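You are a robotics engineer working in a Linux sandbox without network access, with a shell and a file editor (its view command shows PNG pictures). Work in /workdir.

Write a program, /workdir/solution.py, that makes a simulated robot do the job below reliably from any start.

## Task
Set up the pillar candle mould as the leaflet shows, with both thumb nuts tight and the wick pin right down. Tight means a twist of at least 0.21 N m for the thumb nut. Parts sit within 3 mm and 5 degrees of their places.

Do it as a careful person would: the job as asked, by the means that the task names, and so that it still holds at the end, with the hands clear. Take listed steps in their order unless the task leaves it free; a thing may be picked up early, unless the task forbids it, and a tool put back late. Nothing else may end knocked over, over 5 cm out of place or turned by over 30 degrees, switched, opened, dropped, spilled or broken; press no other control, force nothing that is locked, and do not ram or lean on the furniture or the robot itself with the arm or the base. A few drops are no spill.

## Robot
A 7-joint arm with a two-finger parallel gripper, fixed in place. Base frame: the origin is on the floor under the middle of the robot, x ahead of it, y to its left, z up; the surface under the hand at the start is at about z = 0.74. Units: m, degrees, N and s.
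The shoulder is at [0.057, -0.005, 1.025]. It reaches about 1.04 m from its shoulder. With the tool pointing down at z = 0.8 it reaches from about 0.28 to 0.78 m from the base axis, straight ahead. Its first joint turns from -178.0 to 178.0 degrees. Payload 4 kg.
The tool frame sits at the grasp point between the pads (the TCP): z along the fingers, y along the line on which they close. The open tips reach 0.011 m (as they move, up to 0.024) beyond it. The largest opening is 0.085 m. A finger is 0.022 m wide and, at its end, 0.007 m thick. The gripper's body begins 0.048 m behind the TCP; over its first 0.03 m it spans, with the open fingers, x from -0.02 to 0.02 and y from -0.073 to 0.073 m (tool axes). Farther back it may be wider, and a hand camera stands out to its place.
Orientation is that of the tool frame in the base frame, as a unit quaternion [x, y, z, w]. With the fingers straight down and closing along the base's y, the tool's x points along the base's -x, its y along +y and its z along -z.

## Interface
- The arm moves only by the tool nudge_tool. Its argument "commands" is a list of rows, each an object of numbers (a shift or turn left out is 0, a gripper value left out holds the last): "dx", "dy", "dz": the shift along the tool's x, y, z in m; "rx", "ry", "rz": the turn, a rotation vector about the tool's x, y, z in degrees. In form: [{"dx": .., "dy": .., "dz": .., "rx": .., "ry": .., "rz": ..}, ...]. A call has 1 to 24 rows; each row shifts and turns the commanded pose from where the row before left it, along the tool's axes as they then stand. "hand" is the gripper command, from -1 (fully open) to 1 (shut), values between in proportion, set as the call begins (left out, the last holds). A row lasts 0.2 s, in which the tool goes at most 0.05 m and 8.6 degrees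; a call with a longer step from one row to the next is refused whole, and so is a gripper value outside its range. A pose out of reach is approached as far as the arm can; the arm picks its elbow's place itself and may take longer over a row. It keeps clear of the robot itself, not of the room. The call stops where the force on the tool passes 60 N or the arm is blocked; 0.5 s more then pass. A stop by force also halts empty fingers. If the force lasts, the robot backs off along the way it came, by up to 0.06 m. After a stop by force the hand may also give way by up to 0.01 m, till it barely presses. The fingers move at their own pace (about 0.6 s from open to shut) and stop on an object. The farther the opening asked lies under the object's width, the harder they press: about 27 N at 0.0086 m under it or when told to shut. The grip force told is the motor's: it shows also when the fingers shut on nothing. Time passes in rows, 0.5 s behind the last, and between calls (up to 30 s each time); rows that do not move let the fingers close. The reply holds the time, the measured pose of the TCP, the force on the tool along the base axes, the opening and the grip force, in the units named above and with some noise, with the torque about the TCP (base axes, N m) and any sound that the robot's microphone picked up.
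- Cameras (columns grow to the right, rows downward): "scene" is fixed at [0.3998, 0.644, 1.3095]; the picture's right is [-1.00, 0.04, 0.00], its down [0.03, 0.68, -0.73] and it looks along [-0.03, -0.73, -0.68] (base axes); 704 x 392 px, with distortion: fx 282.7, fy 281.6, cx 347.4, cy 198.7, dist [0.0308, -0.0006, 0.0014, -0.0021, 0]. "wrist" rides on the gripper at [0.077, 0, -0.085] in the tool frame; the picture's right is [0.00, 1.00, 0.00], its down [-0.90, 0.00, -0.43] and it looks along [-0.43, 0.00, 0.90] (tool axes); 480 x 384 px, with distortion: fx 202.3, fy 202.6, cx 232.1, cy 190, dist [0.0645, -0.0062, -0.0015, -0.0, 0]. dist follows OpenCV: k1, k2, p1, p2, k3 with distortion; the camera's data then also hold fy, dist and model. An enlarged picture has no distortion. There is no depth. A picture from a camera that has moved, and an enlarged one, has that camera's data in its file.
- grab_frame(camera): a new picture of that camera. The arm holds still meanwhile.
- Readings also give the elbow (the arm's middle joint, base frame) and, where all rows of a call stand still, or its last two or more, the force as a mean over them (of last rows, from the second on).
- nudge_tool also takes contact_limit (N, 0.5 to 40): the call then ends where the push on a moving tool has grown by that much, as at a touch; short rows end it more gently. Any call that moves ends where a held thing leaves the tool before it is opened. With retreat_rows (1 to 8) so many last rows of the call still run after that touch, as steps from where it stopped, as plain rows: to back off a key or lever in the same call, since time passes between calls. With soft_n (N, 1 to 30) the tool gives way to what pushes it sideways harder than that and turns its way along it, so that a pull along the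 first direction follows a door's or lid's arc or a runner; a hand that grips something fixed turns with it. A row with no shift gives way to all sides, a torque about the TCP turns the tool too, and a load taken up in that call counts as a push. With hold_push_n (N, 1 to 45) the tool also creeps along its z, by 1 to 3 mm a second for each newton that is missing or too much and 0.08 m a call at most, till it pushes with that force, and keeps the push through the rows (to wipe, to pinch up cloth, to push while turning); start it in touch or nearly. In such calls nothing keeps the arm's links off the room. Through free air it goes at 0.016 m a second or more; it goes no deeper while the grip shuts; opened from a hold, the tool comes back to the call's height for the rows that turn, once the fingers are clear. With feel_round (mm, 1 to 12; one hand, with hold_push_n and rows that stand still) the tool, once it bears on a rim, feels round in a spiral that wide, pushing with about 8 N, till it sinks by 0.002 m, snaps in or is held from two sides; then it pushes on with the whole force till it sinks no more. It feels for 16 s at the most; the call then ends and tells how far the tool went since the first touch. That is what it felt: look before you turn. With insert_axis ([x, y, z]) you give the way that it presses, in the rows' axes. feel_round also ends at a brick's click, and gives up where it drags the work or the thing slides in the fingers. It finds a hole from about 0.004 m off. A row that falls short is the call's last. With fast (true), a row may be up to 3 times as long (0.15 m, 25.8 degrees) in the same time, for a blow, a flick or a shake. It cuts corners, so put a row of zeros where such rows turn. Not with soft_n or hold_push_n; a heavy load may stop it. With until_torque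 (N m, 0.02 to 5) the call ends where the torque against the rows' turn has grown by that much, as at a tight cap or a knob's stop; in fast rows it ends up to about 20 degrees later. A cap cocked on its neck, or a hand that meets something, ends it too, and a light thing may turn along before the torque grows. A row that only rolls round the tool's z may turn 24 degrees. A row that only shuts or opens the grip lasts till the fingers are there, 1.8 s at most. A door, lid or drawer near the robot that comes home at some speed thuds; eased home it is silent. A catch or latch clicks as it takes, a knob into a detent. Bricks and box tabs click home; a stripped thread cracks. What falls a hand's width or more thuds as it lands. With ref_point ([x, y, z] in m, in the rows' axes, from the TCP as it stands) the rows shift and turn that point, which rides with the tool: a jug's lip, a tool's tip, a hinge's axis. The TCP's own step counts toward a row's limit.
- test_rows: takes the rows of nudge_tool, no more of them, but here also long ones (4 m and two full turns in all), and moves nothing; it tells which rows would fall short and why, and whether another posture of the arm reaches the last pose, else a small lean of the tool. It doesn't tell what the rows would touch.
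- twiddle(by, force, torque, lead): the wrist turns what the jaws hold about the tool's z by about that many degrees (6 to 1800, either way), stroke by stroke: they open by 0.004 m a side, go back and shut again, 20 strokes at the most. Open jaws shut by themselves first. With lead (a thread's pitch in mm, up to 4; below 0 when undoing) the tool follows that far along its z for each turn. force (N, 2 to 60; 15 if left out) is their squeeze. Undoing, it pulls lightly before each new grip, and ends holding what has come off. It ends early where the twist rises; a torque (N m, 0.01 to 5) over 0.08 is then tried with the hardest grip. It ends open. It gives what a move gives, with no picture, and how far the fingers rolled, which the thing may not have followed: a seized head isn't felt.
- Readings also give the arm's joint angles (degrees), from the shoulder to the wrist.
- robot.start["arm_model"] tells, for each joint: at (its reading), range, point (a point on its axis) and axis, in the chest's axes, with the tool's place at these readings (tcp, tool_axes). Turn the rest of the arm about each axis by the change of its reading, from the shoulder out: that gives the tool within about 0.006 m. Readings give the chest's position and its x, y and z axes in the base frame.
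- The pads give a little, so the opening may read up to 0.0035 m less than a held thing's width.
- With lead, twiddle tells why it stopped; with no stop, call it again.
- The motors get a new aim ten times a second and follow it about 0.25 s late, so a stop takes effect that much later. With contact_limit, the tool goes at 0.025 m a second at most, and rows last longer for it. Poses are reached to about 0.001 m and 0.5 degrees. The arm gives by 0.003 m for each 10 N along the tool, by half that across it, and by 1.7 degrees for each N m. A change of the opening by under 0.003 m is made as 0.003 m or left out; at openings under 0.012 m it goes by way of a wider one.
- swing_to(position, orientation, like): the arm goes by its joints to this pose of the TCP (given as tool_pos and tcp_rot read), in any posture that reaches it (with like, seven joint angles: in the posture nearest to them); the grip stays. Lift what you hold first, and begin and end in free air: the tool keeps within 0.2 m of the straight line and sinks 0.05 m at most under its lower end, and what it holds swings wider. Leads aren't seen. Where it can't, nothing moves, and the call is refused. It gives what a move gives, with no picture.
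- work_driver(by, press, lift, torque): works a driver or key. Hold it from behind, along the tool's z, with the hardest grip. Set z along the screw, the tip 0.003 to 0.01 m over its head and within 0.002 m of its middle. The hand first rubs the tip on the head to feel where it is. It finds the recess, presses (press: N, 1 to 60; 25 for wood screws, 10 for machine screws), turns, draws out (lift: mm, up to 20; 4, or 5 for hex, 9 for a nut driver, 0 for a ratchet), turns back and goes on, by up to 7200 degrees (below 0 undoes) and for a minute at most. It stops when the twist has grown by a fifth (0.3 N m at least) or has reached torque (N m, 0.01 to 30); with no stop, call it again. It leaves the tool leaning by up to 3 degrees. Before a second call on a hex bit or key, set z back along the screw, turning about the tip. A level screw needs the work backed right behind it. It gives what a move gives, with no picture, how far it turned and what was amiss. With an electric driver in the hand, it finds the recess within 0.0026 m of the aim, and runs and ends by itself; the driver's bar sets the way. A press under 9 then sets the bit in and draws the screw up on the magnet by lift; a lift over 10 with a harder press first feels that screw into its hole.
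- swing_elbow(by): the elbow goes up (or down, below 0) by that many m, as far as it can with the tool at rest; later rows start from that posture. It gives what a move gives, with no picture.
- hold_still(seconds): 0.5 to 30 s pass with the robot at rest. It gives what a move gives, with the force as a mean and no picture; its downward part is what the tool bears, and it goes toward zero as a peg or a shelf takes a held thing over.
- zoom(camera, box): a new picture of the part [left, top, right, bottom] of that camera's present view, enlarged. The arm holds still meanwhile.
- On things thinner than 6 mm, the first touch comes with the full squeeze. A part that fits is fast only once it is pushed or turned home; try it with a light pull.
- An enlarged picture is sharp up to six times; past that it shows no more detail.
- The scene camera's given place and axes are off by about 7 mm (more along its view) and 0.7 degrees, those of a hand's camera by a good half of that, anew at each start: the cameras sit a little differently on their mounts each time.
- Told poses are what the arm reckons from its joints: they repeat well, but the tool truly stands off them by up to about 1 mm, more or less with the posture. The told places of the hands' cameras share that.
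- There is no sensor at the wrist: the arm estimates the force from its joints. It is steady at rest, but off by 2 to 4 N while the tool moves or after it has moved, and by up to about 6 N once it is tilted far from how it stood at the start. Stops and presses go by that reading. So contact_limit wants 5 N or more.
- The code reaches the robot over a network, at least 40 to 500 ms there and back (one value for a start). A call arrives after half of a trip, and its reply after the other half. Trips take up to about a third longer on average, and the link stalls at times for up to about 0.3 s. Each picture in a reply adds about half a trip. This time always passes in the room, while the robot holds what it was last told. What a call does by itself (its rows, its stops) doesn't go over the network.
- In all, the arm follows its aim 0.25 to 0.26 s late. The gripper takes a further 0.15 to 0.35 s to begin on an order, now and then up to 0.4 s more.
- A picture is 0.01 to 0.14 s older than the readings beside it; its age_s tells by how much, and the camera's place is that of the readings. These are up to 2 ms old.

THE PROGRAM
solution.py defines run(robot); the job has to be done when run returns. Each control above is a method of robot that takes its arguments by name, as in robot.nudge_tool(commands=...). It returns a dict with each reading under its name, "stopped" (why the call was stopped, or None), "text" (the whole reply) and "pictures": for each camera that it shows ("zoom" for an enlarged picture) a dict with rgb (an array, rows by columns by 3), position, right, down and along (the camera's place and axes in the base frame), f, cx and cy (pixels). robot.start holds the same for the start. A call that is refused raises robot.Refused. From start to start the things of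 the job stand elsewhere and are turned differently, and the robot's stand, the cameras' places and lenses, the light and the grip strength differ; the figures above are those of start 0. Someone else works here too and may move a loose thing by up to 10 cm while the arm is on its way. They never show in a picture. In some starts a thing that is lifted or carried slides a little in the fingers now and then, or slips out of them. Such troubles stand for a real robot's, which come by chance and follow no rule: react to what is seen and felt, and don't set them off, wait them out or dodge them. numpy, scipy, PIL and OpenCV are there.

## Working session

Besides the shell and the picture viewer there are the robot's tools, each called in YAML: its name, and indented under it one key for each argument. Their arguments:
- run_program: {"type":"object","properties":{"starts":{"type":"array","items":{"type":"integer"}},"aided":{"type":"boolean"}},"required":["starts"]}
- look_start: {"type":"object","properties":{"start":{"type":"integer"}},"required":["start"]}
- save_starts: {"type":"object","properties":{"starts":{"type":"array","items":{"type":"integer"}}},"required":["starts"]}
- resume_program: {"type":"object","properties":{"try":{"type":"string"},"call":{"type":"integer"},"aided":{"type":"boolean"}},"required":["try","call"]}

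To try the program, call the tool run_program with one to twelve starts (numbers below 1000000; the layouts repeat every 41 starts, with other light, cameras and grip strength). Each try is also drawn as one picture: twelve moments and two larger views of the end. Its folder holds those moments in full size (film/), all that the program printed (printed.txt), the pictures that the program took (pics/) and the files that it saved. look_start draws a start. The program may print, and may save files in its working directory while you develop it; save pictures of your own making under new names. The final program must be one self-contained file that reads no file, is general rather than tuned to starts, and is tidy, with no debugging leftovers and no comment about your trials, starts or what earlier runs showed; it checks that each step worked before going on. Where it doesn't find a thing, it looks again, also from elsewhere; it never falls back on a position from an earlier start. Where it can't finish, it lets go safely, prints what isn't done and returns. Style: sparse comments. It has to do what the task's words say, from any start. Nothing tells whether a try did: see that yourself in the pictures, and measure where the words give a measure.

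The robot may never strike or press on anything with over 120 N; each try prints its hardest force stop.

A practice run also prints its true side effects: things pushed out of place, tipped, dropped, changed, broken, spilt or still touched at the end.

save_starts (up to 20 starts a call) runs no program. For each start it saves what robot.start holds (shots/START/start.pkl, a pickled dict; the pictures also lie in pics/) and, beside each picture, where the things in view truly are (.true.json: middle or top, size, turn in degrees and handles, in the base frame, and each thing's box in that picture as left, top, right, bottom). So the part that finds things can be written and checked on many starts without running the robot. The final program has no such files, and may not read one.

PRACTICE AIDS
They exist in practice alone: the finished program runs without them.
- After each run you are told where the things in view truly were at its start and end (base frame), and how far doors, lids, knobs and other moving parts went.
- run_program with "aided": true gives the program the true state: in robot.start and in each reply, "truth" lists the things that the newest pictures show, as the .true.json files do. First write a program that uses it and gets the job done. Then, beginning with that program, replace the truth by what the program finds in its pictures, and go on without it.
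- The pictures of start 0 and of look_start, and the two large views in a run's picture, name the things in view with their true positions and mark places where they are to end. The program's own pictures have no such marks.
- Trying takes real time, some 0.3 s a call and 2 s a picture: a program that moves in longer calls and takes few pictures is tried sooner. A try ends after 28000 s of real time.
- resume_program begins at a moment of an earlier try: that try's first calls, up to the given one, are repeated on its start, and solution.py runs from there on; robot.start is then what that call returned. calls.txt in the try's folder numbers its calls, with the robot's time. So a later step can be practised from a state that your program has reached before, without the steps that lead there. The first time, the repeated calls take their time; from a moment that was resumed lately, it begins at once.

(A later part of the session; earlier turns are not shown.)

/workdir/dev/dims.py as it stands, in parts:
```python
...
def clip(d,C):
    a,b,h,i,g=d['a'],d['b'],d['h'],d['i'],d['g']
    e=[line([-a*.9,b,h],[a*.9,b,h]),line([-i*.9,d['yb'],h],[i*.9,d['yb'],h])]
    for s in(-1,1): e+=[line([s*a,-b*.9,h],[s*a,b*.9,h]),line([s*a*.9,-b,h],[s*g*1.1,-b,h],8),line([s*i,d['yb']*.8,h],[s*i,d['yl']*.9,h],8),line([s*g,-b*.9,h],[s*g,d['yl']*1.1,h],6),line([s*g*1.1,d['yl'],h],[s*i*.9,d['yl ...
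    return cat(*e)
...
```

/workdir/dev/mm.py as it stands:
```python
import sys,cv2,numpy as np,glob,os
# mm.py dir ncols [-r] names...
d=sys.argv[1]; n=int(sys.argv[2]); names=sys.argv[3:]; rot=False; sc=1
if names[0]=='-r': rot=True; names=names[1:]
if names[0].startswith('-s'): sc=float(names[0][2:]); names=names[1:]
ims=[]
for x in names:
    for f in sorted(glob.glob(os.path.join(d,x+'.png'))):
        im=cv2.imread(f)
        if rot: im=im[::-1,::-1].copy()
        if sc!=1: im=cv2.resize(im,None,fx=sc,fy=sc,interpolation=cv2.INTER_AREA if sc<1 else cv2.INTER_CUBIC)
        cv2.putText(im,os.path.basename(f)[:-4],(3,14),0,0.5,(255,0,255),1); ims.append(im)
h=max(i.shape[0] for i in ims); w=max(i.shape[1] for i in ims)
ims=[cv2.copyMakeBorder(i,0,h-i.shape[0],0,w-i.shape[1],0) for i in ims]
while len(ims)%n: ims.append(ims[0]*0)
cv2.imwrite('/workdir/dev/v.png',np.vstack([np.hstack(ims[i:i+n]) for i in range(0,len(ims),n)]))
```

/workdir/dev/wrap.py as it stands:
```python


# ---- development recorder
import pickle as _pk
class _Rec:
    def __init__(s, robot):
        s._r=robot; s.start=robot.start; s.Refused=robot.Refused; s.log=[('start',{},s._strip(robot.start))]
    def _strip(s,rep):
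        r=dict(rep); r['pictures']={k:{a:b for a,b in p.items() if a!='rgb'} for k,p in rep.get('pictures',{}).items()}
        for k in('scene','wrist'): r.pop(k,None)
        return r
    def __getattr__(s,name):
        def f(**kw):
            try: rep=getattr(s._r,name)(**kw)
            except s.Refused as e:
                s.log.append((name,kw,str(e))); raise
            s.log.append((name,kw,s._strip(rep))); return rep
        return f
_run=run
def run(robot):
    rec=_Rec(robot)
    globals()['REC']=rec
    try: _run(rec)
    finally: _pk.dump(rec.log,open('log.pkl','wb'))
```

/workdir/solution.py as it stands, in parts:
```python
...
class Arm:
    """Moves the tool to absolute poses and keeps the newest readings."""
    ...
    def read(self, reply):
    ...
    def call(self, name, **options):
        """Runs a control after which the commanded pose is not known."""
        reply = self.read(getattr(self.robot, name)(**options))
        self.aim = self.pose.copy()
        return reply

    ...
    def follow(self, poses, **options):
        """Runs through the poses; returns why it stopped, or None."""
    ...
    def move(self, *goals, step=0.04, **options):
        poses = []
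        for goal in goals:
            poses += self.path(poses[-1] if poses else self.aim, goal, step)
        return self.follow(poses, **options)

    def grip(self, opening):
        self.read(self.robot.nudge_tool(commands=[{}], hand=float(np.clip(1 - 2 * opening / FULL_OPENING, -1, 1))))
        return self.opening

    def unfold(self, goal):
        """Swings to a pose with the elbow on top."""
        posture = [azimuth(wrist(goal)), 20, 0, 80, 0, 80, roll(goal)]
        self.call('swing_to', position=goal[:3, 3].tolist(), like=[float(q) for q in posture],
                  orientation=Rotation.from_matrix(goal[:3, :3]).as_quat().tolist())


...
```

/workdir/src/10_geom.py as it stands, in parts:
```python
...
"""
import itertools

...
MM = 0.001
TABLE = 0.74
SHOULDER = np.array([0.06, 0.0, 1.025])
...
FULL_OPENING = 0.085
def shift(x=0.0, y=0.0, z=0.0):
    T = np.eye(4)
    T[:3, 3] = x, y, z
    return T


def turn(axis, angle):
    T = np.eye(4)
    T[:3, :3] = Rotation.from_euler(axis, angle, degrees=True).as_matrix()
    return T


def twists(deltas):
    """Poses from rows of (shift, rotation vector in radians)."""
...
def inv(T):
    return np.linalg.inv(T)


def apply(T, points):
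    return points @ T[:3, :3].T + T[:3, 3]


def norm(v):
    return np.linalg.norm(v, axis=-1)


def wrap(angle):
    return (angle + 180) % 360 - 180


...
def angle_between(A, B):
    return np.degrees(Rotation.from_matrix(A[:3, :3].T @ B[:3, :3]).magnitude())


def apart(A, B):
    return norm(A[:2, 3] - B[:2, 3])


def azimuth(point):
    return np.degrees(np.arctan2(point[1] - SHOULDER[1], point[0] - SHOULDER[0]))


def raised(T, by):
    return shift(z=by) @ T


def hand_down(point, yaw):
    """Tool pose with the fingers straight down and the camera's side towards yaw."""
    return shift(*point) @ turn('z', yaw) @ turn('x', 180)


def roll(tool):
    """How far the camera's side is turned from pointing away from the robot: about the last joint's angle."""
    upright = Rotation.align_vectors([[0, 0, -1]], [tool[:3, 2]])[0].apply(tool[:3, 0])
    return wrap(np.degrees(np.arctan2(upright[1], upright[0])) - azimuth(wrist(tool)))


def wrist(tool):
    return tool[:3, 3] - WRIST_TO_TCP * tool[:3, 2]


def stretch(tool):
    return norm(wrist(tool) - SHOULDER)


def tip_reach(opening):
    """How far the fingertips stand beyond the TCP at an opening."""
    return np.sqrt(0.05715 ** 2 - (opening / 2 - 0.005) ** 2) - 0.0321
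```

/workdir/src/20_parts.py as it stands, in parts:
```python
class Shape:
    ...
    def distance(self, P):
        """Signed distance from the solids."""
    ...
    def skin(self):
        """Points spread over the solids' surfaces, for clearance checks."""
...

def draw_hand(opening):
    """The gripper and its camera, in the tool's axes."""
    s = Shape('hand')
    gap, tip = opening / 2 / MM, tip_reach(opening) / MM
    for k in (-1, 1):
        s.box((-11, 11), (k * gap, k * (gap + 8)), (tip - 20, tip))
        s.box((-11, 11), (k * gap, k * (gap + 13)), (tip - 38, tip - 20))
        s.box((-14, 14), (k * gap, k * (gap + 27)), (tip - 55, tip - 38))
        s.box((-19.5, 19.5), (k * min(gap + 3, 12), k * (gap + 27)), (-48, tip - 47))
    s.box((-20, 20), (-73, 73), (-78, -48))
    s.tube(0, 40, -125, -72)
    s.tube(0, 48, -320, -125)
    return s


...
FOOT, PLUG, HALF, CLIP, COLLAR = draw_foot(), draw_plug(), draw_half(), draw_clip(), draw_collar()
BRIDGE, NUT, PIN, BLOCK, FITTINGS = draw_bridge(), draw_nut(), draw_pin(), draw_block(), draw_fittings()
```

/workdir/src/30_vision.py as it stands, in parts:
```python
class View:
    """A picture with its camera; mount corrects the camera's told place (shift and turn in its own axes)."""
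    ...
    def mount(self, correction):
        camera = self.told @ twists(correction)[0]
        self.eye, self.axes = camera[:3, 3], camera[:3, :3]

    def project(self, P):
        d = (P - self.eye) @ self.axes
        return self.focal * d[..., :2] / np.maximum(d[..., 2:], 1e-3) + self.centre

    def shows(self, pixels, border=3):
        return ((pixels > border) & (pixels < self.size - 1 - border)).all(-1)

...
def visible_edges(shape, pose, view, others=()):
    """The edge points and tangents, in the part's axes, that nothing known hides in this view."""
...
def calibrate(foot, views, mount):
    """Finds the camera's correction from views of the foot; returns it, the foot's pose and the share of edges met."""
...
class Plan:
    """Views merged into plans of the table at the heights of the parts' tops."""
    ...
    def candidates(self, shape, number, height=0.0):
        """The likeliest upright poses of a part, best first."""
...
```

```bash
cd /workdir; cat > src/50_plan.py <<'E'
CARRY = TABLE + 0.158
REACH = 0.724


class Thing:
    def __init__(self, shape, pose):
        self.shape, self.pose, self.seated = shape, pose, False


class Grasp:
    """The tool's pose in the part's axes; the lowest corner of the fingertips is at the height of spot."""

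    def __init__(self, spot, yaw, tilt, width, play, depth, cost=0.0):
        self.width, self.open = width, min(width + play, FULL_OPENING)
        self.cost = cost + abs(tilt) / 8
        slant = np.radians(abs(tilt))
        lift = depth * np.cos(slant) + 0.011 * np.sin(slant)
        self.tool = (shift(*spot) @ shift(z=lift) @ turn('z', yaw) @ turn('x', 180) @ turn('y', tilt)
                     @ shift(z=depth - tip_reach(width)))


def grasps(shape):
    tilts = (0, -10, 10, -20, 20, -30, 30, -40, 40)
    if shape is HALF:
        return [Grasp((0.0258 * np.cos(np.radians(a)), 0.0258 * np.sin(np.radians(a)), 0.058), a + side, tilt, 0.005, 0.017, 0.01,
                      abs(abs(a) - 45) / 10) for a in (-55, -45, -35, 35, 45, 55) for side in (-90, 90) for tilt in tilts]
    if shape is CLIP:
        return [Grasp((0, 0.003, 0.044), side, tilt, 0.018, 0.014, 0.008) for side in (-90, 90) for tilt in tilts]
    if shape is BRIDGE:
        return [Grasp((0, 0, 0.0025), 0, tilt, 0.022, 0.014, 0.004) for tilt in tilts[:5]]
    if shape is FOOT:
        return [Grasp((0, 0, 0.0178), yaw, tilt, 0.065, 0.014, 0.004) for yaw in (-50, -35, 35, 50) for tilt in tilts[:5]]
    low, width, depth = {PLUG: (0.012, 0.048, 0.004), COLLAR: (0.0085, 0.057, 0.006), NUT: (0.005, 0.029, 0.006),
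                         PIN: (0.111, 0.018, 0.008)}[shape]
    return [Grasp((0, 0, low), 0, tilt, width, 0.014, depth) for tilt in tilts]


def twins(shape, pose):
    """The poses in which a part looks and fits the same."""
    return [pose @ turn('z', a) for a in np.arange(0, 360, shape.period or 15)]


def pulled_in(tool):
    """The pose moved towards the robot, if need be, till the arm reaches it."""
    arm = wrist(tool) - SHOULDER
    allowed = np.sqrt(max(REACH ** 2 - arm[2] ** 2, 0.01))
    return shift(*(arm[:2] * min(0.0, allowed / norm(arm[:2]) - 1))) @ tool


def climb(tool, bottom):
    """Poses up from the tool's, till a point now at height bottom clears everything on the table."""
    rise = max(CARRY - bottom, 0.01)
    return [pulled_in(raised(tool, h)) for h in np.linspace(0, rise, int(rise / 0.02) + 2)[1:]]


def lowest(shape, pose):
    return apply(pose, shape.skin())[:, 2].min()


def gap(solids, cloud):
    """The least distance between posed shapes and a cloud of points."""
    least = 0.05
    for shape, pose in solids:
        local = apply(inv(pose), cloud)
        extent = shape.skin()
        local = local[((local > extent.min(0) - 0.02) & (local < extent.max(0) + 0.02)).all(1)]
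        least = min(least, shape.distance(local).min(initial=1))
    return least


def posture_cost(tool):
    radius = norm(tool[:2, 3] - SHOULDER[:2])
    if stretch(tool) > REACH or abs(roll(tool)) > 150 or norm(wrist(tool)[:2] - SHOULDER[:2]) < 0.2:
        return np.inf
    facing_leaflet = max(0.0, radius - 0.55) * max(0.0, np.cos(np.radians(roll(tool))))
    return 100 * max(0.0, stretch(tool) - 0.68) + max(0.0, abs(roll(tool)) - 100) / 25 + 8 * facing_leaflet


def access_cost(shape, pose, grasp, cloud, straight, loose_cloud):
    """What it costs to have the hand at a part with this grasp and to come and go from above; inf if it can't."""
    tool = pose @ grasp.tool
    cost = max(posture_cost(tool), posture_cost(raised(tool, straight)))
    if not np.isfinite(cost):
        return cost
    hands = [draw_hand(opening) for opening in (grasp.width, grasp.open)]
    if min(lowest(part, tool) for part in hands + [FITTINGS]) < TABLE + 0.0015:
        return np.inf
    near = cloud[norm(cloud[:, :2] - tool[:2, 3]) < 0.25]
    way = climb(tool, lowest(shape, pose))
    room = min(gap([(hands[0], tool)], near), *(gap([(hands[1], T), (FITTINGS, T)], near) for T in [tool] + way))
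    swept = gap([(shape, T @ inv(grasp.tool)) for T, h in zip(way, np.cumsum([0.02] * len(way)))
                 if apart(T, tool) > MM], cloud)
    if room < 0.001 or swept < 0.003:
        return np.inf
    return cost + max(0.0, 0.008 - room) * 600


E
python3 - <<'E'
s=open('/workdir/src/20_parts.py').read()
s=s.replace('def draw_hand(opening):\n    """The gripper and its camera, in the tool\'s axes."""','def draw_hand(opening):\n    return gripper_shape(round(opening, 3))\n\n\n@functools.lru_cache(maxsize=None)\ndef gripper_shape(opening):\n    """The gripper, in the tool\'s axes."""')
open('/workdir/src/20_parts.py','w').write(s)
s=open('/workdir/src/10_geom.py').read()
s=s.replace('import itertools','import functools\nimport itertools')
open('/workdir/src/10_geom.py','w').write(s)
s=open('/workdir/src/50_plan.py').read()
s=s.replace(", straight, loose_cloud):",", straight):").replace("""for T, h in zip(way, np.cumsum([0.02] * len(way)))
                 if apart""","for T in way if apart")
open('/workdir/src/50_plan.py','w').write(s)
E
cat > src/60_job.py <<'E'
class Trouble(Exception):
    pass


KIT = ((PLUG, 1), (HALF, 2), (CLIP, 2), (COLLAR, 1), (BRIDGE, 1), (NUT, 2), (BLOCK, 1), (PIN, 1))
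SEATS = {
    PLUG: [shift(z=0.016)],
    HALF: [turn('z', a) @ shift(z=0.020) for a in (0, 180)],
    CLIP: [turn('z', a) @ shift(y=0.0401, z=0.016) for a in (0, 180)],
    COLLAR: [shift(z=0.094)],
    BRIDGE: [shift(z=0.115)],
    NUT: [shift(x=x, z=0.127) for x in (-0.06, 0.06)],
    PIN: [shift(z=0.0285)],
}
ENTRY = {PLUG: 0.011, HALF: 0.081, CLIP: 0.085, COLLAR: 0.007, BRIDGE: 0.026, NUT: 0.014, PIN: 0.110}


class Job:
    def __init__(self, robot):
        self.robot, self.arm = robot, Arm(robot)
        first = robot.start['pictures']['wrist']
        self.lens = first
        self.camera = inv(self.arm.pose) @ View(first, self.arm.pose, FULL_OPENING, np.zeros(6)).told
        self.mount = np.zeros(6)
        self.things, self.foot = [], None
        self.held, self.hold = None, None

    # Looking

    def zoom(self, box):
        picture = self.robot.zoom(camera='wrist', box=[int(round(v)) for v in box])['pictures']['zoom']
        return View(picture, self.arm.pose, self.arm.opening, self.mount)

    def look(self, points, margin=0.005):
        """An enlarged picture of the points."""
        d = apply(inv(self.arm.pose @ self.camera @ twists(self.mount)[0]), points)
        d = d[d[:, 2] > 0.02]
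        x = d[:, :2] / d[:, 2:]
        x = x * (1 + self.lens['dist'][0] * np.minimum((x * x).sum(1, keepdims=True), 3))
        size = np.array(self.lens['rgb'].shape[1::-1])
        pixels = np.clip(x * self.lens['f'] + [self.lens['cx'], self.lens['cy']], 0, size)
        extent = np.ptp(pixels, axis=0) + 2 * margin * self.lens['f'] / np.median(d[:, 2])
        half = size * np.clip((extent / size).max(), 1 / 6, 0.9) / 2
        middle = np.clip((pixels.min(0) + pixels.max(0)) / 2, half, size - half)
        return self.zoom(np.r_[middle - half, middle + half])

    def around(self, thing, reach=0.2):
        return [(t.shape, t.pose) for t in self.things if t is not thing and apart(t.pose, thing.pose) < reach]

    def cloud(self, without):
        return np.vstack([apply(t.pose, t.shape.skin()) for t in self.things if t not in without])

    def sweep(self, radius, side):
        views = []
        for index, angle in enumerate(side * np.arange(-42, 43, 14.0) + 12 - 6 * side):
            spot = SHOULDER[:2] + radius * np.array([np.cos(np.radians(angle)), np.sin(np.radians(angle))])
            station = hand_down((*spot, TABLE + 0.28), angle + 90 * side)
            if index == 0:
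                self.arm.unfold(station)
            else:
                self.arm.move(station)
            views += [self.zoom((0, 10, 256, 215)), self.zoom((224, 10, 480, 215))]
        return views

    def vantage(self, point, side, height=0.21, back=0.0):
        """A tool pose from which the camera looks down at a point, leaning outwards if that is far."""
        for slant in range(0, 50, 5):
            a = azimuth(point)
            tool = (shift(*point[:2], TABLE) @ turn('z', a) @ turn('y', -slant) @ turn('z', side)
                    @ shift(back - 0.06, 0, height) @ turn('x', 180))
            tool[2, 3] = max(tool[2, 3], CARRY + 0.025)
            if stretch(tool) < REACH - 0.01:
                break
        return pulled_in(tool)

    def survey(self):
        self.arm.grip(FULL_OPENING)
        views = self.sweep(0.58, 1 if self.arm.joints[6] > 0 else -1)
        area = (0.2, -0.42), (0.98, 0.62)
        foot = Plan(views, *area).candidates(FOOT, 1)[0][1]
        close = []
        sign = np.sign(self.arm.joints[6])
        for side, height, back in ((140, 0.2, 0.04), (70, 0.25, -0.02), (0, 0.19, 0.0), (-70, 0.19, 0.06), (-140, 0.23, 0.0)):
            self.arm.move(self.vantage(foot[:3, 3], side * sign, height, back))
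            close.append(self.look(apply(foot, FOOT.skin())))
        self.mount, foot, quality = calibrate(foot, close, self.mount)
        note('calibration', self.mount * 1000, quality, foot)  #DEV
        self.foot = Thing(FOOT, foot)
        self.things = [self.foot]
        for view in views:
            view.mount(self.mount)
        plan = Plan(views, *area)
        for shape, number in KIT:
            found = []
            for score, pose in plan.candidates(shape, number + 1, 0.0062 if shape is PIN else 0):
                seeing = [v for v in views if v.shows(v.project(pose[:3, 3]), -40)]
                fit = Fit(shape, pose, seeing, (5, 5, 0, 0, 0, 10 if shape.period else 0))
                found.append((score * fit.quality, fit.pose))
                note('survey', shape.name, score, fit.quality, fit.pose)  #DEV
            self.things += [Thing(shape, pose) for _, pose in sorted(found, key=lambda f: -f[0])[:number]]

    def measure(self, thing, span, views=None):
        views = views or [self.look(apply(thing.pose, thing.shape.skin()), (span[0] + 2) * MM)]
        span = tuple(span[:5]) + (span[5] if thing.shape.period else 0,)
        fit = Fit(thing.shape, thing.pose, views, span, self.around(thing))
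        show(fit, 'see')  #DEV
        return fit

    def measure_held(self):
        thing = self.held
        thing.pose = self.arm.pose @ self.hold
        view = self.look(apply(thing.pose, thing.shape.skin()), 0.005)
        pivot = self.arm.pose @ shift(z=0.015)
        fit = Fit(thing.shape, thing.pose, [view], (2, 1, 2, 1.5, 2.5, 1.5), pivot=pivot)
        show(fit, 'held')  #DEV
        thing.pose = fit.pose
        self.hold = inv(self.arm.pose) @ fit.pose
        return fit

    # Moving

    def travel(self, goal):
        arm = self.arm
        bottom = min([lowest(draw_hand(arm.opening), arm.pose)] + ([lowest(self.held.shape, arm.pose @ self.hold)] if self.held else []))
        under = min([lowest(draw_hand(arm.opening), goal)] + ([lowest(self.held.shape, goal @ self.hold)] if self.held else []))
        up = climb(arm.aim, bottom) if bottom < CARRY - 0.005 else []
        down = climb(goal, under)[::-1] if under < CARRY - 0.005 else []
        stopped = arm.move(*up, *down, goal)
        if self.held:
            self.held.pose = arm.pose @ self.hold
        if stopped:
            raise Trouble(stopped)

    def choose(self, thing, targets):
        shape = thing.shape
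        cloud = self.cloud([thing])
        best = np.inf, None
        for grasp in sorted(grasps(shape), key=lambda g: g.cost):
            if grasp.cost >= best[0]:
                break
            picks = [(access_cost(shape, T, grasp, cloud, 0.04 if shape is PIN else 0.01), i, T) for i, T in enumerate(twins(shape, thing.pose))]
            pick = min(picks)
            if grasp.cost + pick[0] >= best[0]:
                continue
            puts = [(access_cost(shape, T, grasp, cloud, ENTRY[shape] + 0.003), i, j, T)
                    for i, target in enumerate(targets) for j, T in enumerate(twins(shape, target))]
            put = min(puts)
            if grasp.cost + pick[0] + put[0] < best[0]:
                best = grasp.cost + pick[0] + put[0], (grasp, pick[2], put[1], put[3])
        note('choose', shape.name, best[0])  #DEV
        return best[1]

    def pick(self, thing, grasp):
        arm, shape = self.arm, thing.shape
        tool = thing.pose @ grasp.tool
        top = apply(thing.pose, shape.skin())[:, 2].max()
        hover = top + 0.012 - lowest(draw_hand(grasp.open), tool)
        arm.grip(grasp.open)
        self.travel(pulled_in(raised(tool, hover)))
        thing.pose = self.measure(thing, (5, 5, 0, 0, 0, 6)).pose
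        tool = thing.pose @ grasp.tool
        arm.move(pulled_in(raised(tool, hover - 0.006)))
        stopped = arm.move(tool, step=0.004, contact_limit=8)
        note('down', stopped, arm.pose[:3, 3] - tool[:3, 3], arm.force)  #DEV
        self.measure(thing, (2, 2, 0, 0, 0, 3))
        arm.grip(0)
        note('grip', arm.opening, arm.reply['finger_force'], arm.force)  #DEV
        self.held, self.hold = thing, inv(arm.pose) @ thing.pose
        arm.move(raised(arm.aim, 0.04 if shape is PIN else 0.012), step=0.01)

    def release(self, opening):
        self.held.pose = self.arm.pose @ self.hold
        self.held = self.hold = None
        self.arm.grip(opening)

    def fit_part(self, shape):
        arm = self.arm
        free = [S for S in SEATS[shape] if not any(t.shape is shape and t.seated and apart(t.pose, self.foot.pose @ S) < 0.01
                                                   and (shape is not HALF or angle_between(t.pose, self.foot.pose @ S) < 90) for t in self.things)]
        thing = next(t for t in self.things if t.shape is shape and not t.seated)
        grasp, thing.pose, index, target = self.choose(thing, [self.foot.pose @ S for S in free])
        seat = inv(self.foot.pose) @ target
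        self.pick(thing, grasp)
        entry = ENTRY[shape]
        self.travel(raised(target, entry + 0.006) @ inv(self.hold))
        self.measure_held()
        self.foot.pose = self.measure(self.foot, (3, 3, 1, 0, 0, 1.5)).pose
        tool = self.foot.pose @ seat @ inv(self.hold)
        if shape is HALF and len(free) == 1:
            aside = self.foot.pose @ seat @ shift(0.002) @ inv(self.hold)
            arm.move(raised(aside, entry + 0.003))
            note('aside', arm.move(raised(aside, 0.022), step=0.004, contact_limit=8))  #DEV
            arm.move(raised(tool, 0.02))
        else:
            arm.move(raised(tool, entry + 0.002))
        note('over', arm.pose[:3, 3] - tool[:3, 3], arm.force)  #DEV
        stopped = arm.move(raised(tool, -0.006), step=0.002, contact_limit=8)
        note('in', stopped, arm.pose[:3, 3] - tool[:3, 3], arm.force)  #DEV
        experiment(self, thing, tool, grasp)  #DEV
        self.release(grasp.open)
        thing.seated = True
        arm.move(pulled_in(raised(arm.aim, 0.04)), step=0.01)
        fit = self.measure(thing, (2, 2, 4, 2, 2, 3))
        thing.pose = fit.pose
        note('seated', inv(self.foot.pose) @ fit.pose)  #DEV


def run(robot):
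    job = Job(robot)
    job.survey()
    for shape in (PLUG, HALF, HALF, CLIP, CLIP, COLLAR, BRIDGE, NUT, NUT, PIN):
        job.fit_part(shape)
E
cat > dev/hooks.py <<'E'
def _fmt(v):
    if isinstance(v,np.ndarray):
        if v.shape==(4,4):
            r=Rotation.from_matrix(v[:3,:3]).as_euler('xyz',degrees=True)
            return '<%.1f %.1f %.1f|%.1f %.1f %.1f>'%(*(v[:3,3]*1000),*r)
        if abs(v).max()<0.2 and v.shape==(3,): return '[%.1f %.1f %.1f]mm'%tuple(v*1000)
        return '['+' '.join('%.1f'%a for a in v.ravel())+']'
    if isinstance(v,(float,np.floating)): return '%.3g'%v
    return str(v)
def _calls(): return len(REC.log)-1 if 'REC' in globals() else 0
def note(*a): print('#%d'%_calls(),*[_fmt(v) for v in a],flush=True)
_shown=[0]
def show(fit,tag):
    import os
    d=inv(fit.pivot)@fit.pose@inv(fit.guess)@fit.pivot
    _shown[0]+=1
    note('o%d'%_shown[0],tag,fit.shape.name,'q%.2f n%d'%(fit.quality,fit.count),'d',d)
    ims=[]
    for v in fit.views[:4]:
        im=v.image[:,:,::-1].astype(np.uint8).copy()
        P,_=visible_edges(fit.shape,fit.pose,v,fit.others)
        for u in v.project(apply(fit.pose,P)): cv2.circle(im,tuple(int(round(a*16)) for a in u),12,(0,255,0),-1,cv2.LINE_AA,4)
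        cv2.putText(im,'%s %s q%.2f'%(tag,fit.shape.name,fit.quality),(3,378),0,0.5,(255,255,0),1)
        ims.append(cv2.resize(im,(480,384)))
    cv2.imwrite(globals().get('OUT','')+'o%03d.jpg'%_shown[0],np.hstack(ims),[1,92])
def experiment(job,thing,tool,grasp):
    arm=job.arm
    if thing.shape is NUT:
        for k in range(3):
            r=arm.call('twiddle',by=1800,lead=1.25,torque=0.3,force=15); note('twiddle',r['text'].replace('\n','; ')[:900])
            if r['stopped']: break
        return
    for f in (10,20,30) if thing.shape in (PLUG,CLIP,PIN) else (10,):
        arm.follow([arm.aim]*8,hold_push_n=f); note('push',f,arm.pose[:3,3]-tool[:3,3],arm.force,arm.reply['stopped'])
    arm.move(raised(arm.pose,max(0,arm.force[2]-3)*0.0003)); note('eased',arm.pose[:3,3]-tool[:3,3],arm.force)


E
cat > build.sh <<'E'
#!/bin/bash
cd /workdir
if [ "$1" = final ]; then cat src/*.py | grep -v '#DEV' > solution.py
else cat src/[1-5]*.py dev/hooks.py src/[6-9]*.py $1 dev/wrap.py > solution.py; fi
python3 -m py_compile solution.py
E
chmod +x build.sh; ./build.sh; sed -i "s/x+'.png'/x+'.[pj][np]g'/" dev/mm.py
```

```text
(no output)
```

run_program:
  starts: [0]

```text
start 0: the program ran to its end; ended at 688 s after 233 calls; force stops 0; side effects: none; picture: runs/007_start0/film.png
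truly, at the start (base frame, m): mould foot middle [0.597, 0.196, 0.81], turned -130.0 degrees; mould plug middle [0.354, 0.349, 0.751], turned -43.0 degrees; mould half middle [0.659, 0.393, 0.78], turned 132.0 degrees; mould clip middle [0.622, 0.051, 0.77], turned -87.0 degrees; mould half middle [0.462, 0.35, 0.78], turned 52.0 degrees; mould clip middle [0.551, 0.027, 0.77], turned -93.0 degrees; pouring collar middle [0.415, 0.443, 0.75], turned -93.0 degrees; mould bridge middle [0.42, 0.166, 0.751], turned -93.0 degrees; wick pin middle [0.559, -0.088, 0.81], turned -90.0 degrees; thumb nut middle [0.472, 0.138, 0.748], turned 96.0 degrees; thumb nut middle [0.472, -0.049, 0.748], turned -117.0 degrees; pin block middle [0.56, -0.089, 0.76], turned -90.0 degrees
truly, at the end (base frame, m): mould foot middle [0.597, 0.196, 0.81], turned -130.0 degrees; mould plug middle [0.598, 0.196, 0.767], turned -115.0 degrees; mould half middle [0.59, 0.185, 0.8], turned -129.0 degrees; mould clip middle [0.517, 0.245, 0.746], turned -6.0 degrees; mould half middle [0.607, 0.207, 0.8], turned 51.0 degrees; mould clip middle [0.629, 0.171, 0.786], turned -129.0 degrees; pouring collar middle [0.598, 0.196, 0.844], turned 45.0 degrees; mould bridge middle [0.597, 0.195, 0.866], turned -130.0 degrees; wick pin middle [0.598, 0.196, 0.832], turned -162.0 degrees; thumb nut middle [0.636, 0.242, 0.877], turned -45.0 degrees; thumb nut middle [0.559, 0.15, 0.874], turned 72.0 degrees; leaflet middle [0.881, 0.148, 0.873], turned -101.0 degrees; pin block middle [0.56, -0.089, 0.76], turned -90.0 degrees
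 the tool got [-0.5 0.5 6.1]mm [-1.4 0.7 1.1]
#206 twiddle time_s: 562.7; tool_pos: [0.6357, 0.2414, 0.8996]; tcp_rot: [-0.256, 0.967, 0.004, -0.003]; force: [-1.2, -0.4, 0.7]; mean force: [-1.15, -0.49, 0.73]; torque: [0.12, -0.15, 0.01]; gripper_width: 0.0452; finger_force: 0.1; joint angles: [36.4, 52.5, 34.6, 56.5, -27.8, 78.3, -157.7]; elbow: [0.3351, 0.1941, 1.2779]; chest position: [-0.0001, 0.0001, 1.0249]; chest axes: [[1.0, 0.0, 0.0], [0.0, 1.0, 0.0], [0.0, 0.0, 1.0]]; fingers rolled: 800.0; strokes: 5
#207 twiddle time_s: 632.6; tool_pos: [0.6356, 0.2417, 0.8965]; tcp_rot: [0.87, -0.492, -0.006, -0.005]; force: [0.2, 0.7, 0.3]; mean force: [0.14, 0.74, 0.36]; torque: [-0.01, 0.05, 0.08]; gripper_width: 0.0452; finger_force: 0.1; joint angles: [27.7, 50.2, 13.2, 56.6, -11.4, 74.3, -75.1]; elbow: [0.3501, 0.1459, 1.293]; chest position: [-0.0001, 0.0001, 1.0249]; chest axes: [[1.0, 0.0, 0.0], [0.0, 1.0, 0.0], [0.0, 0.0, 1.0]]; fingers rolled: 628.0; strokes: 6
#208 twiddle time_s: 645.6; tool_pos: [0.6357, 0.2417, 0.8964]; tcp_rot: [0.756, -0.655, -0.006, -0.003]; force: [-1.6, -0.2, 0.7]; mean force: [-1.61, -0.16, 0.73]; torque: [0.05, -0.25, -0.1]; gripper_width: 0.044; finger_force: 0.0; joint angles: [29.8, 50.5, 18.1, 56.9, -15.3, 74.7, -95.7]; elbow: [0.345, 0.157, 1.2911]; chest position: [-0.0001, 0.0001, 1.0249]; chest axes: [[1.0, 0.0, 0.0], [0.0, 1.0, 0.0], [0.0, 0.0, 1.0]]; fingers rolled: 17.0; strokes: 2; stopped: the twist at the wrist rose to the torque asked for
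#211 o45 see nut q0.89 n122 d <0.3 -0.2 1.0|0.3 -0.7 -0.0>
#211 seated <59.9 0.8 128.0|0.1 0.3 -131.4>
#211 choose pin 2.19
#214 o46 see pin q0.47 n224 d <-0.4 -1.2 0.0|0.0 0.0 0.0>
#216 down None [-0.2 0.0 -0.5]mm [-2.2 0.6 1.5]
#217 o47 see pin q0.46 n228 d <0.4 -0.0 0.0|0.0 0.0 0.0>
#218 grip 0.018 27.1 [-2.0 0.7 2.3]
#221 o48 held pin q0.67 n204 d <-0.4 0.6 0.8|-0.9 1.1 -0.0>
#222 o49 see foot q0.96 n254 d <-0.2 0.2 0.3|0.0 0.0 0.1>
#223 over [-0.7 -0.5 112.8]mm [-1.7 -0.2 2.1]
#226 in stopped in row 11: the force on the tool changed by as much as was asked; the commanded pose now lies on the row's line, as far along as the tool got [-0.1 0.8 -1.1]mm [-2.8 -3.7 2.2]
#227 push 10 [-0.3 0.9 -2.7]mm [-7.4 -4.9 9.8] None
#228 push 20 [-0.1 0.8 -3.4]mm [-10.5 -6.4 19.5] None
#229 push 30 [-0.2 2.1 -15.7]mm [-12.1 -5.8 29.6] None
#230 eased [-0.4 2.1 -15.5]mm [-9.4 -5.0 17.2]
#233 o50 see pin q0.44 n174 d <0.7 0.2 -1.3|0.3 1.0 0.0>
#233 seated <1.6 0.2 11.7|0.6 0.8 -120.1>
```

```bash
cd /workdir; grep -v "survey" runs/007_start0/printed.txt | sed 's/stopped in row \([0-9]*\): the force on the tool changed by as much as was asked; the commanded pose now lies on the row.s line, as far along as the tool got/TOUCH\1/; s/tcp_rot.*chest axes: .*]];//' | head -n -19 | cut -c1-150
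```

```text
#32 calibration [2.3 -1.9 2.6 -3.1 3.2 -0.3] 0.877 <596.4 195.6 740.0|0.0 0.0 49.6>
#32 choose plug 3.48
#35 o1 see plug q0.54 n201 d <0.6 -1.4 0.0|0.0 0.0 0.0>
#37 down None [-0.2 -0.5 -0.1]mm [-1.8 0.6 2.2]
#38 o2 see plug q0.54 n201 d <0.1 0.1 0.0|0.0 0.0 0.0>
#39 grip 0.0448 26.5 [-1.7 1.0 1.6]
#42 o3 held plug q0.45 n156 d <-0.2 0.8 1.1|-0.7 0.4 -0.0>
#43 o4 see foot q0.88 n312 d <0.1 -0.2 -0.2|0.0 0.0 -0.1>
#44 over [0.8 -0.0 13.1]mm [-1.4 0.4 0.9]
#45 in TOUCH10 [0.5 0.8 1.3]mm [-0.8 0.8 1.5]
#46 push 10 [0.6 1.1 -0.9]mm [-2.5 -0.2 8.9] None
#47 push 20 [0.7 1.2 -1.1]mm [-5.9 -1.7 18.2] None
#48 push 30 [0.7 1.6 -2.1]mm [-10.5 -2.2 30.1] None
#49 eased [0.8 1.6 -2.1]mm [-6.9 -0.7 18.3]
#52 o5 see plug q0.72 n203 d <0.9 -0.6 0.8|-0.0 -1.5 0.0>
#52 seated <0.8 0.2 14.7|-0.0 -1.1 -120.0>
#52 choose half 0.0944
#56 o6 see half q0.70 n349 d <-0.4 -1.0 0.0|0.0 0.0 -0.0>
#58 down None [0.2 0.1 -0.9]mm [-0.6 0.1 2.0]
#59 o7 see half q0.69 n293 d <0.3 -0.3 0.0|0.0 0.0 0.1>
#60 grip 0.0056 26.1 [-0.5 0.7 2.1]
#63 o8 held half q0.83 n240 d <-0.2 0.2 -0.3|-0.0 0.4 1.1>
#64 o9 see foot q0.91 n375 d <0.4 0.7 0.4|0.0 0.0 0.1>
#65 over [-0.3 -0.5 81.8]mm [-0.5 -0.1 1.2]
#67 in TOUCH21 [0.4 -0.6 0.3]mm [-0.5 0.8 0.8]
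#68 push 10 [0.4 -0.7 0.3]mm [-1.3 -0.3 9.1] None
#69 eased [0.3 -0.7 0.3]mm [-1.3 0.4 8.0]
#72 o10 see half q0.78 n320 d <0.6 0.1 -0.3|0.2 -0.2 0.2>
#72 seated <0.8 -0.7 19.8|0.2 -0.6 0.1>
#72 choose half 3.69
#76 o11 see half q0.67 n369 d <0.4 0.4 0.0|0.0 0.0 -0.0>
#78 down None [0.2 0.3 -1.9]mm [0.4 -0.5 2.1]
#79 o12 see half q0.68 n334 d <-0.2 -0.4 0.0|0.0 0.0 0.1>
#80 grip 0.006 25.8 [-0.8 0.5 1.8]
#83 o13 held half q0.69 n302 d <-0.5 1.6 -0.4|0.8 0.1 -0.8>
#84 o14 see foot q0.78 n460 d <-0.2 -0.7 -0.3|0.0 0.0 -0.1>
#86 aside None
#87 over [0.3 1.1 19.8]mm [-1.0 0.5 0.8]
#88 in TOUCH13 [0.1 0.4 0.6]mm [-1.0 0.0 2.4]
#89 push 10 [0.0 0.3 0.5]mm [-1.2 -0.4 8.8] None
#90 eased [0.0 0.4 0.5]mm [-1.1 0.6 6.3]
#93 o15 see half q0.82 n228 d <0.1 -0.0 -0.3|0.1 0.0 0.1>
#93 seated <0.4 -0.3 20.1|0.4 0.2 179.9>
#93 choose clip 3.29
#96 o16 see clip q0.70 n153 d <1.5 0.1 0.0|0.0 0.0 0.5>
#98 down None [-0.1 0.5 -1.2]mm [-0.3 0.5 1.5]
#99 o17 see clip q0.69 n148 d <0.2 0.2 0.0|0.0 0.0 0.1>
#100 grip 0.018 26.6 [-0.2 0.6 1.9]
#103 o18 held clip q0.75 n108 d <-0.1 -0.3 -0.4|-0.6 0.3 -0.2>
#104 o19 see foot q0.91 n374 d <0.1 0.1 0.1|0.0 0.0 0.1>
#105 over [-0.5 -0.5 86.7]mm [-1.8 1.5 1.5]
#106 in TOUCH6 [0.5 -0.5 84.0]mm [-1.7 -0.1 0.6]
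#107 push 10 [-0.2 0.2 62.3]mm [-0.6 0.8 2.0] None
#108 push 20 [-0.2 0.7 21.9]mm [-1.8 1.2 1.2] None
#109 push 30 [2.0 0.4 -1.3]mm [-7.0 -2.8 28.5] None
#110 eased [1.8 0.6 -1.3]mm [-2.2 -1.8 15.8]
#113 o20 see clip q0.74 n135 d <0.2 -0.7 3.2|-0.3 -0.3 0.5>
#113 seated <1.6 -40.9 17.9|0.2 -0.1 -179.4>
#113 choose clip 3.82
#116 o21 see clip q0.69 n152 d <1.5 0.5 0.0|0.0 0.0 0.6>
#118 down None [-0.4 0.5 -0.7]mm [-0.1 -0.7 0.9]
#119 o22 see clip q0.68 n150 d <0.6 -0.1 0.0|0.0 0.0 0.1>
#120 grip 0.018 26.8 [-0.6 0.1 1.7]
#124 o23 held clip q0.73 n106 d <0.9 -0.8 -0.4|-0.4 -0.2 0.2>
#125 o24 see foot q0.92 n382 d <-0.2 0.5 -0.1|0.0 0.0 0.0>
#126 over [-0.1 0.4 86.5]mm [-1.2 -0.1 0.0]
#127 in TOUCH6 [0.7 1.1 84.5]mm [-1.1 1.0 1.4]
#128 push 10 [1.1 1.3 84.5]mm [-3.1 1.9 10.4] None
#129 push 20 [1.6 2.5 84.2]mm [-1.7 1.7 19.9] None
#130 push 30 [2.9 4.6 80.6]mm [-3.3 1.2 28.0] None
#131 eased [1.7 2.5 80.9]mm [-3.1 1.9 19.2]
#134 o25 see clip q0.14 n153 d <0.8 1.4 -3.9|-1.5 -0.5 -0.4>
#134 seated <4.5 41.3 93.0|-1.9 -1.0 -0.5>
#134 choose collar 3.37
#137 o26 see collar q0.77 n292 d <-0.8 0.8 0.0|0.0 0.0 -0.0>
#139 down None [-0.0 -0.3 -1.1]mm [-1.4 -0.1 1.6]
#140 o27 see collar q0.85 n289 d <-0.5 -0.7 0.0|0.0 0.0 0.0>
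#141 grip 0.0568 26.3 [-1.6 -0.2 1.8]
#145 o28 held collar q0.82 n259 d <-0.8 0.4 -0.3|0.1 0.0 0.0>
#146 o29 see foot q0.93 n314 d <0.0 -0.7 0.3|0.0 0.0 -0.1>
#147 over [0.4 0.2 9.7]mm [-1.4 -0.6 0.3]
#148 in TOUCH8 [-0.1 0.2 -1.2]mm [-1.2 0.2 2.3]
#149 push 10 [0.0 0.2 -1.2]mm [-3.1 -0.6 10.0] None
#150 eased [0.0 0.2 -1.2]mm [-2.2 -0.3 6.9]
#153 o30 see collar q0.91 n288 d <-0.1 -0.2 -0.1|-0.1 0.0 -0.0>
#153 seated <0.1 0.4 92.7|-0.1 0.1 -120.1>
#153 choose bridge 3.27
#157 o31 see bridge q0.96 n314 d <-1.5 -0.5 0.0|0.0 0.0 -0.3>
#159 down None [-0.0 -0.1 -1.7]mm [-0.9 -1.7 1.4]
#160 o32 see bridge q0.94 n314 d <-0.3 -0.1 -0.0|0.0 0.0 -0.0>
#161 grip 0.022 26.4 [-0.5 -1.1 1.3]
#164 o33 held bridge q0.91 n274 d <-0.6 0.1 -0.1|-0.1 0.0 0.1>
#165 o34 see foot q0.93 n170 d <-0.5 0.3 0.2|0.0 0.0 0.0>
#166 over [-0.2 -1.1 27.7]mm [-0.5 1.6 0.0]
#167 in TOUCH17 [-0.1 -0.1 -1.4]mm [-1.0 -0.3 1.7]
#168 push 10 [0.1 -0.2 -1.4]mm [-2.9 -1.0 7.7] None
#169 eased [0.2 -0.1 -1.4]mm [-2.4 -0.8 6.5]
#172 o35 see bridge q0.93 n293 d <0.1 0.1 -0.1|0.0 -0.1 0.0>
#172 seated <0.1 -0.2 113.5|-0.0 -0.1 -0.1>
#172 choose nut 0.0775
#175 o36 see nut q0.98 n122 d <-0.7 -2.5 0.0|0.0 0.0 0.0>
#177 down None [0.0 0.2 -1.2]mm [-0.5 0.2 1.4]
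#178 o37 see nut q0.88 n122 d <-0.0 0.2 0.0|0.0 0.0 0.0>
#179 grip 0.0296 26.7 [-0.2 0.0 1.3]
#182 o38 held nut q0.93 n110 d <0.5 0.2 -0.1|-0.3 -0.0 0.0>
#183 o39 see foot q0.95 n166 d <0.6 -0.2 0.1|0.0 0.0 0.0>
#184 over [0.1 -1.0 15.1]mm [-1.2 0.1 1.3]
#185 in TOUCH8 [-0.1 -0.2 5.9]mm [-0.2 -1.0 1.7]
#186 twiddle time_s: 355.1; tool_pos: [0.558, 0.1497, 0.8978];  fingers rolled: 950.0; strokes: 6
#187 twiddle time_s: 414.2; tool_pos: [0.5585, 0.1498, 0.8956];  fingers rolled: 720.0; strokes: 5
#188 twiddle time_s: 473.4; tool_pos: [0.5582, 0.1499, 0.892];  fingers rolled: 720.0; strokes: 5
#191 o40 see nut q0.91 n122 d <0.3 -0.6 1.5|-0.3 -0.1 0.0>
#191 seated <-59.9 0.2 124.5|0.0 -0.1 128.7>
#191 choose nut 0.563
#195 o41 see nut q0.92 n122 d <-1.0 -1.5 0.0|0.0 0.0 0.0>
#197 down None [0.0 0.4 0.0]mm [-0.7 0.2 0.8]
#198 o42 see nut q0.92 n122 d <-0.1 -0.1 0.0|0.0 0.0 0.0>
#199 grip 0.03 27.2 [-0.7 0.2 0.8]
#202 o43 held nut q0.94 n112 d <0.2 0.2 -0.4|0.0 0.1 -0.0>
#203 o44 see foot q0.87 n255 d <0.0 -0.2 -0.1|0.0 0.0 -0.0>
#204 over [-0.1 -0.0 16.5]mm [-1.4 0.2 0.5]
#205 in TOUCH11 [-0.5 0.5 6.1]mm [-1.4 0.7 1.1]
#206 twiddle time_s: 562.7; tool_pos: [0.6357, 0.2414, 0.8996];  fingers rolled: 800.0; strokes: 5
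```

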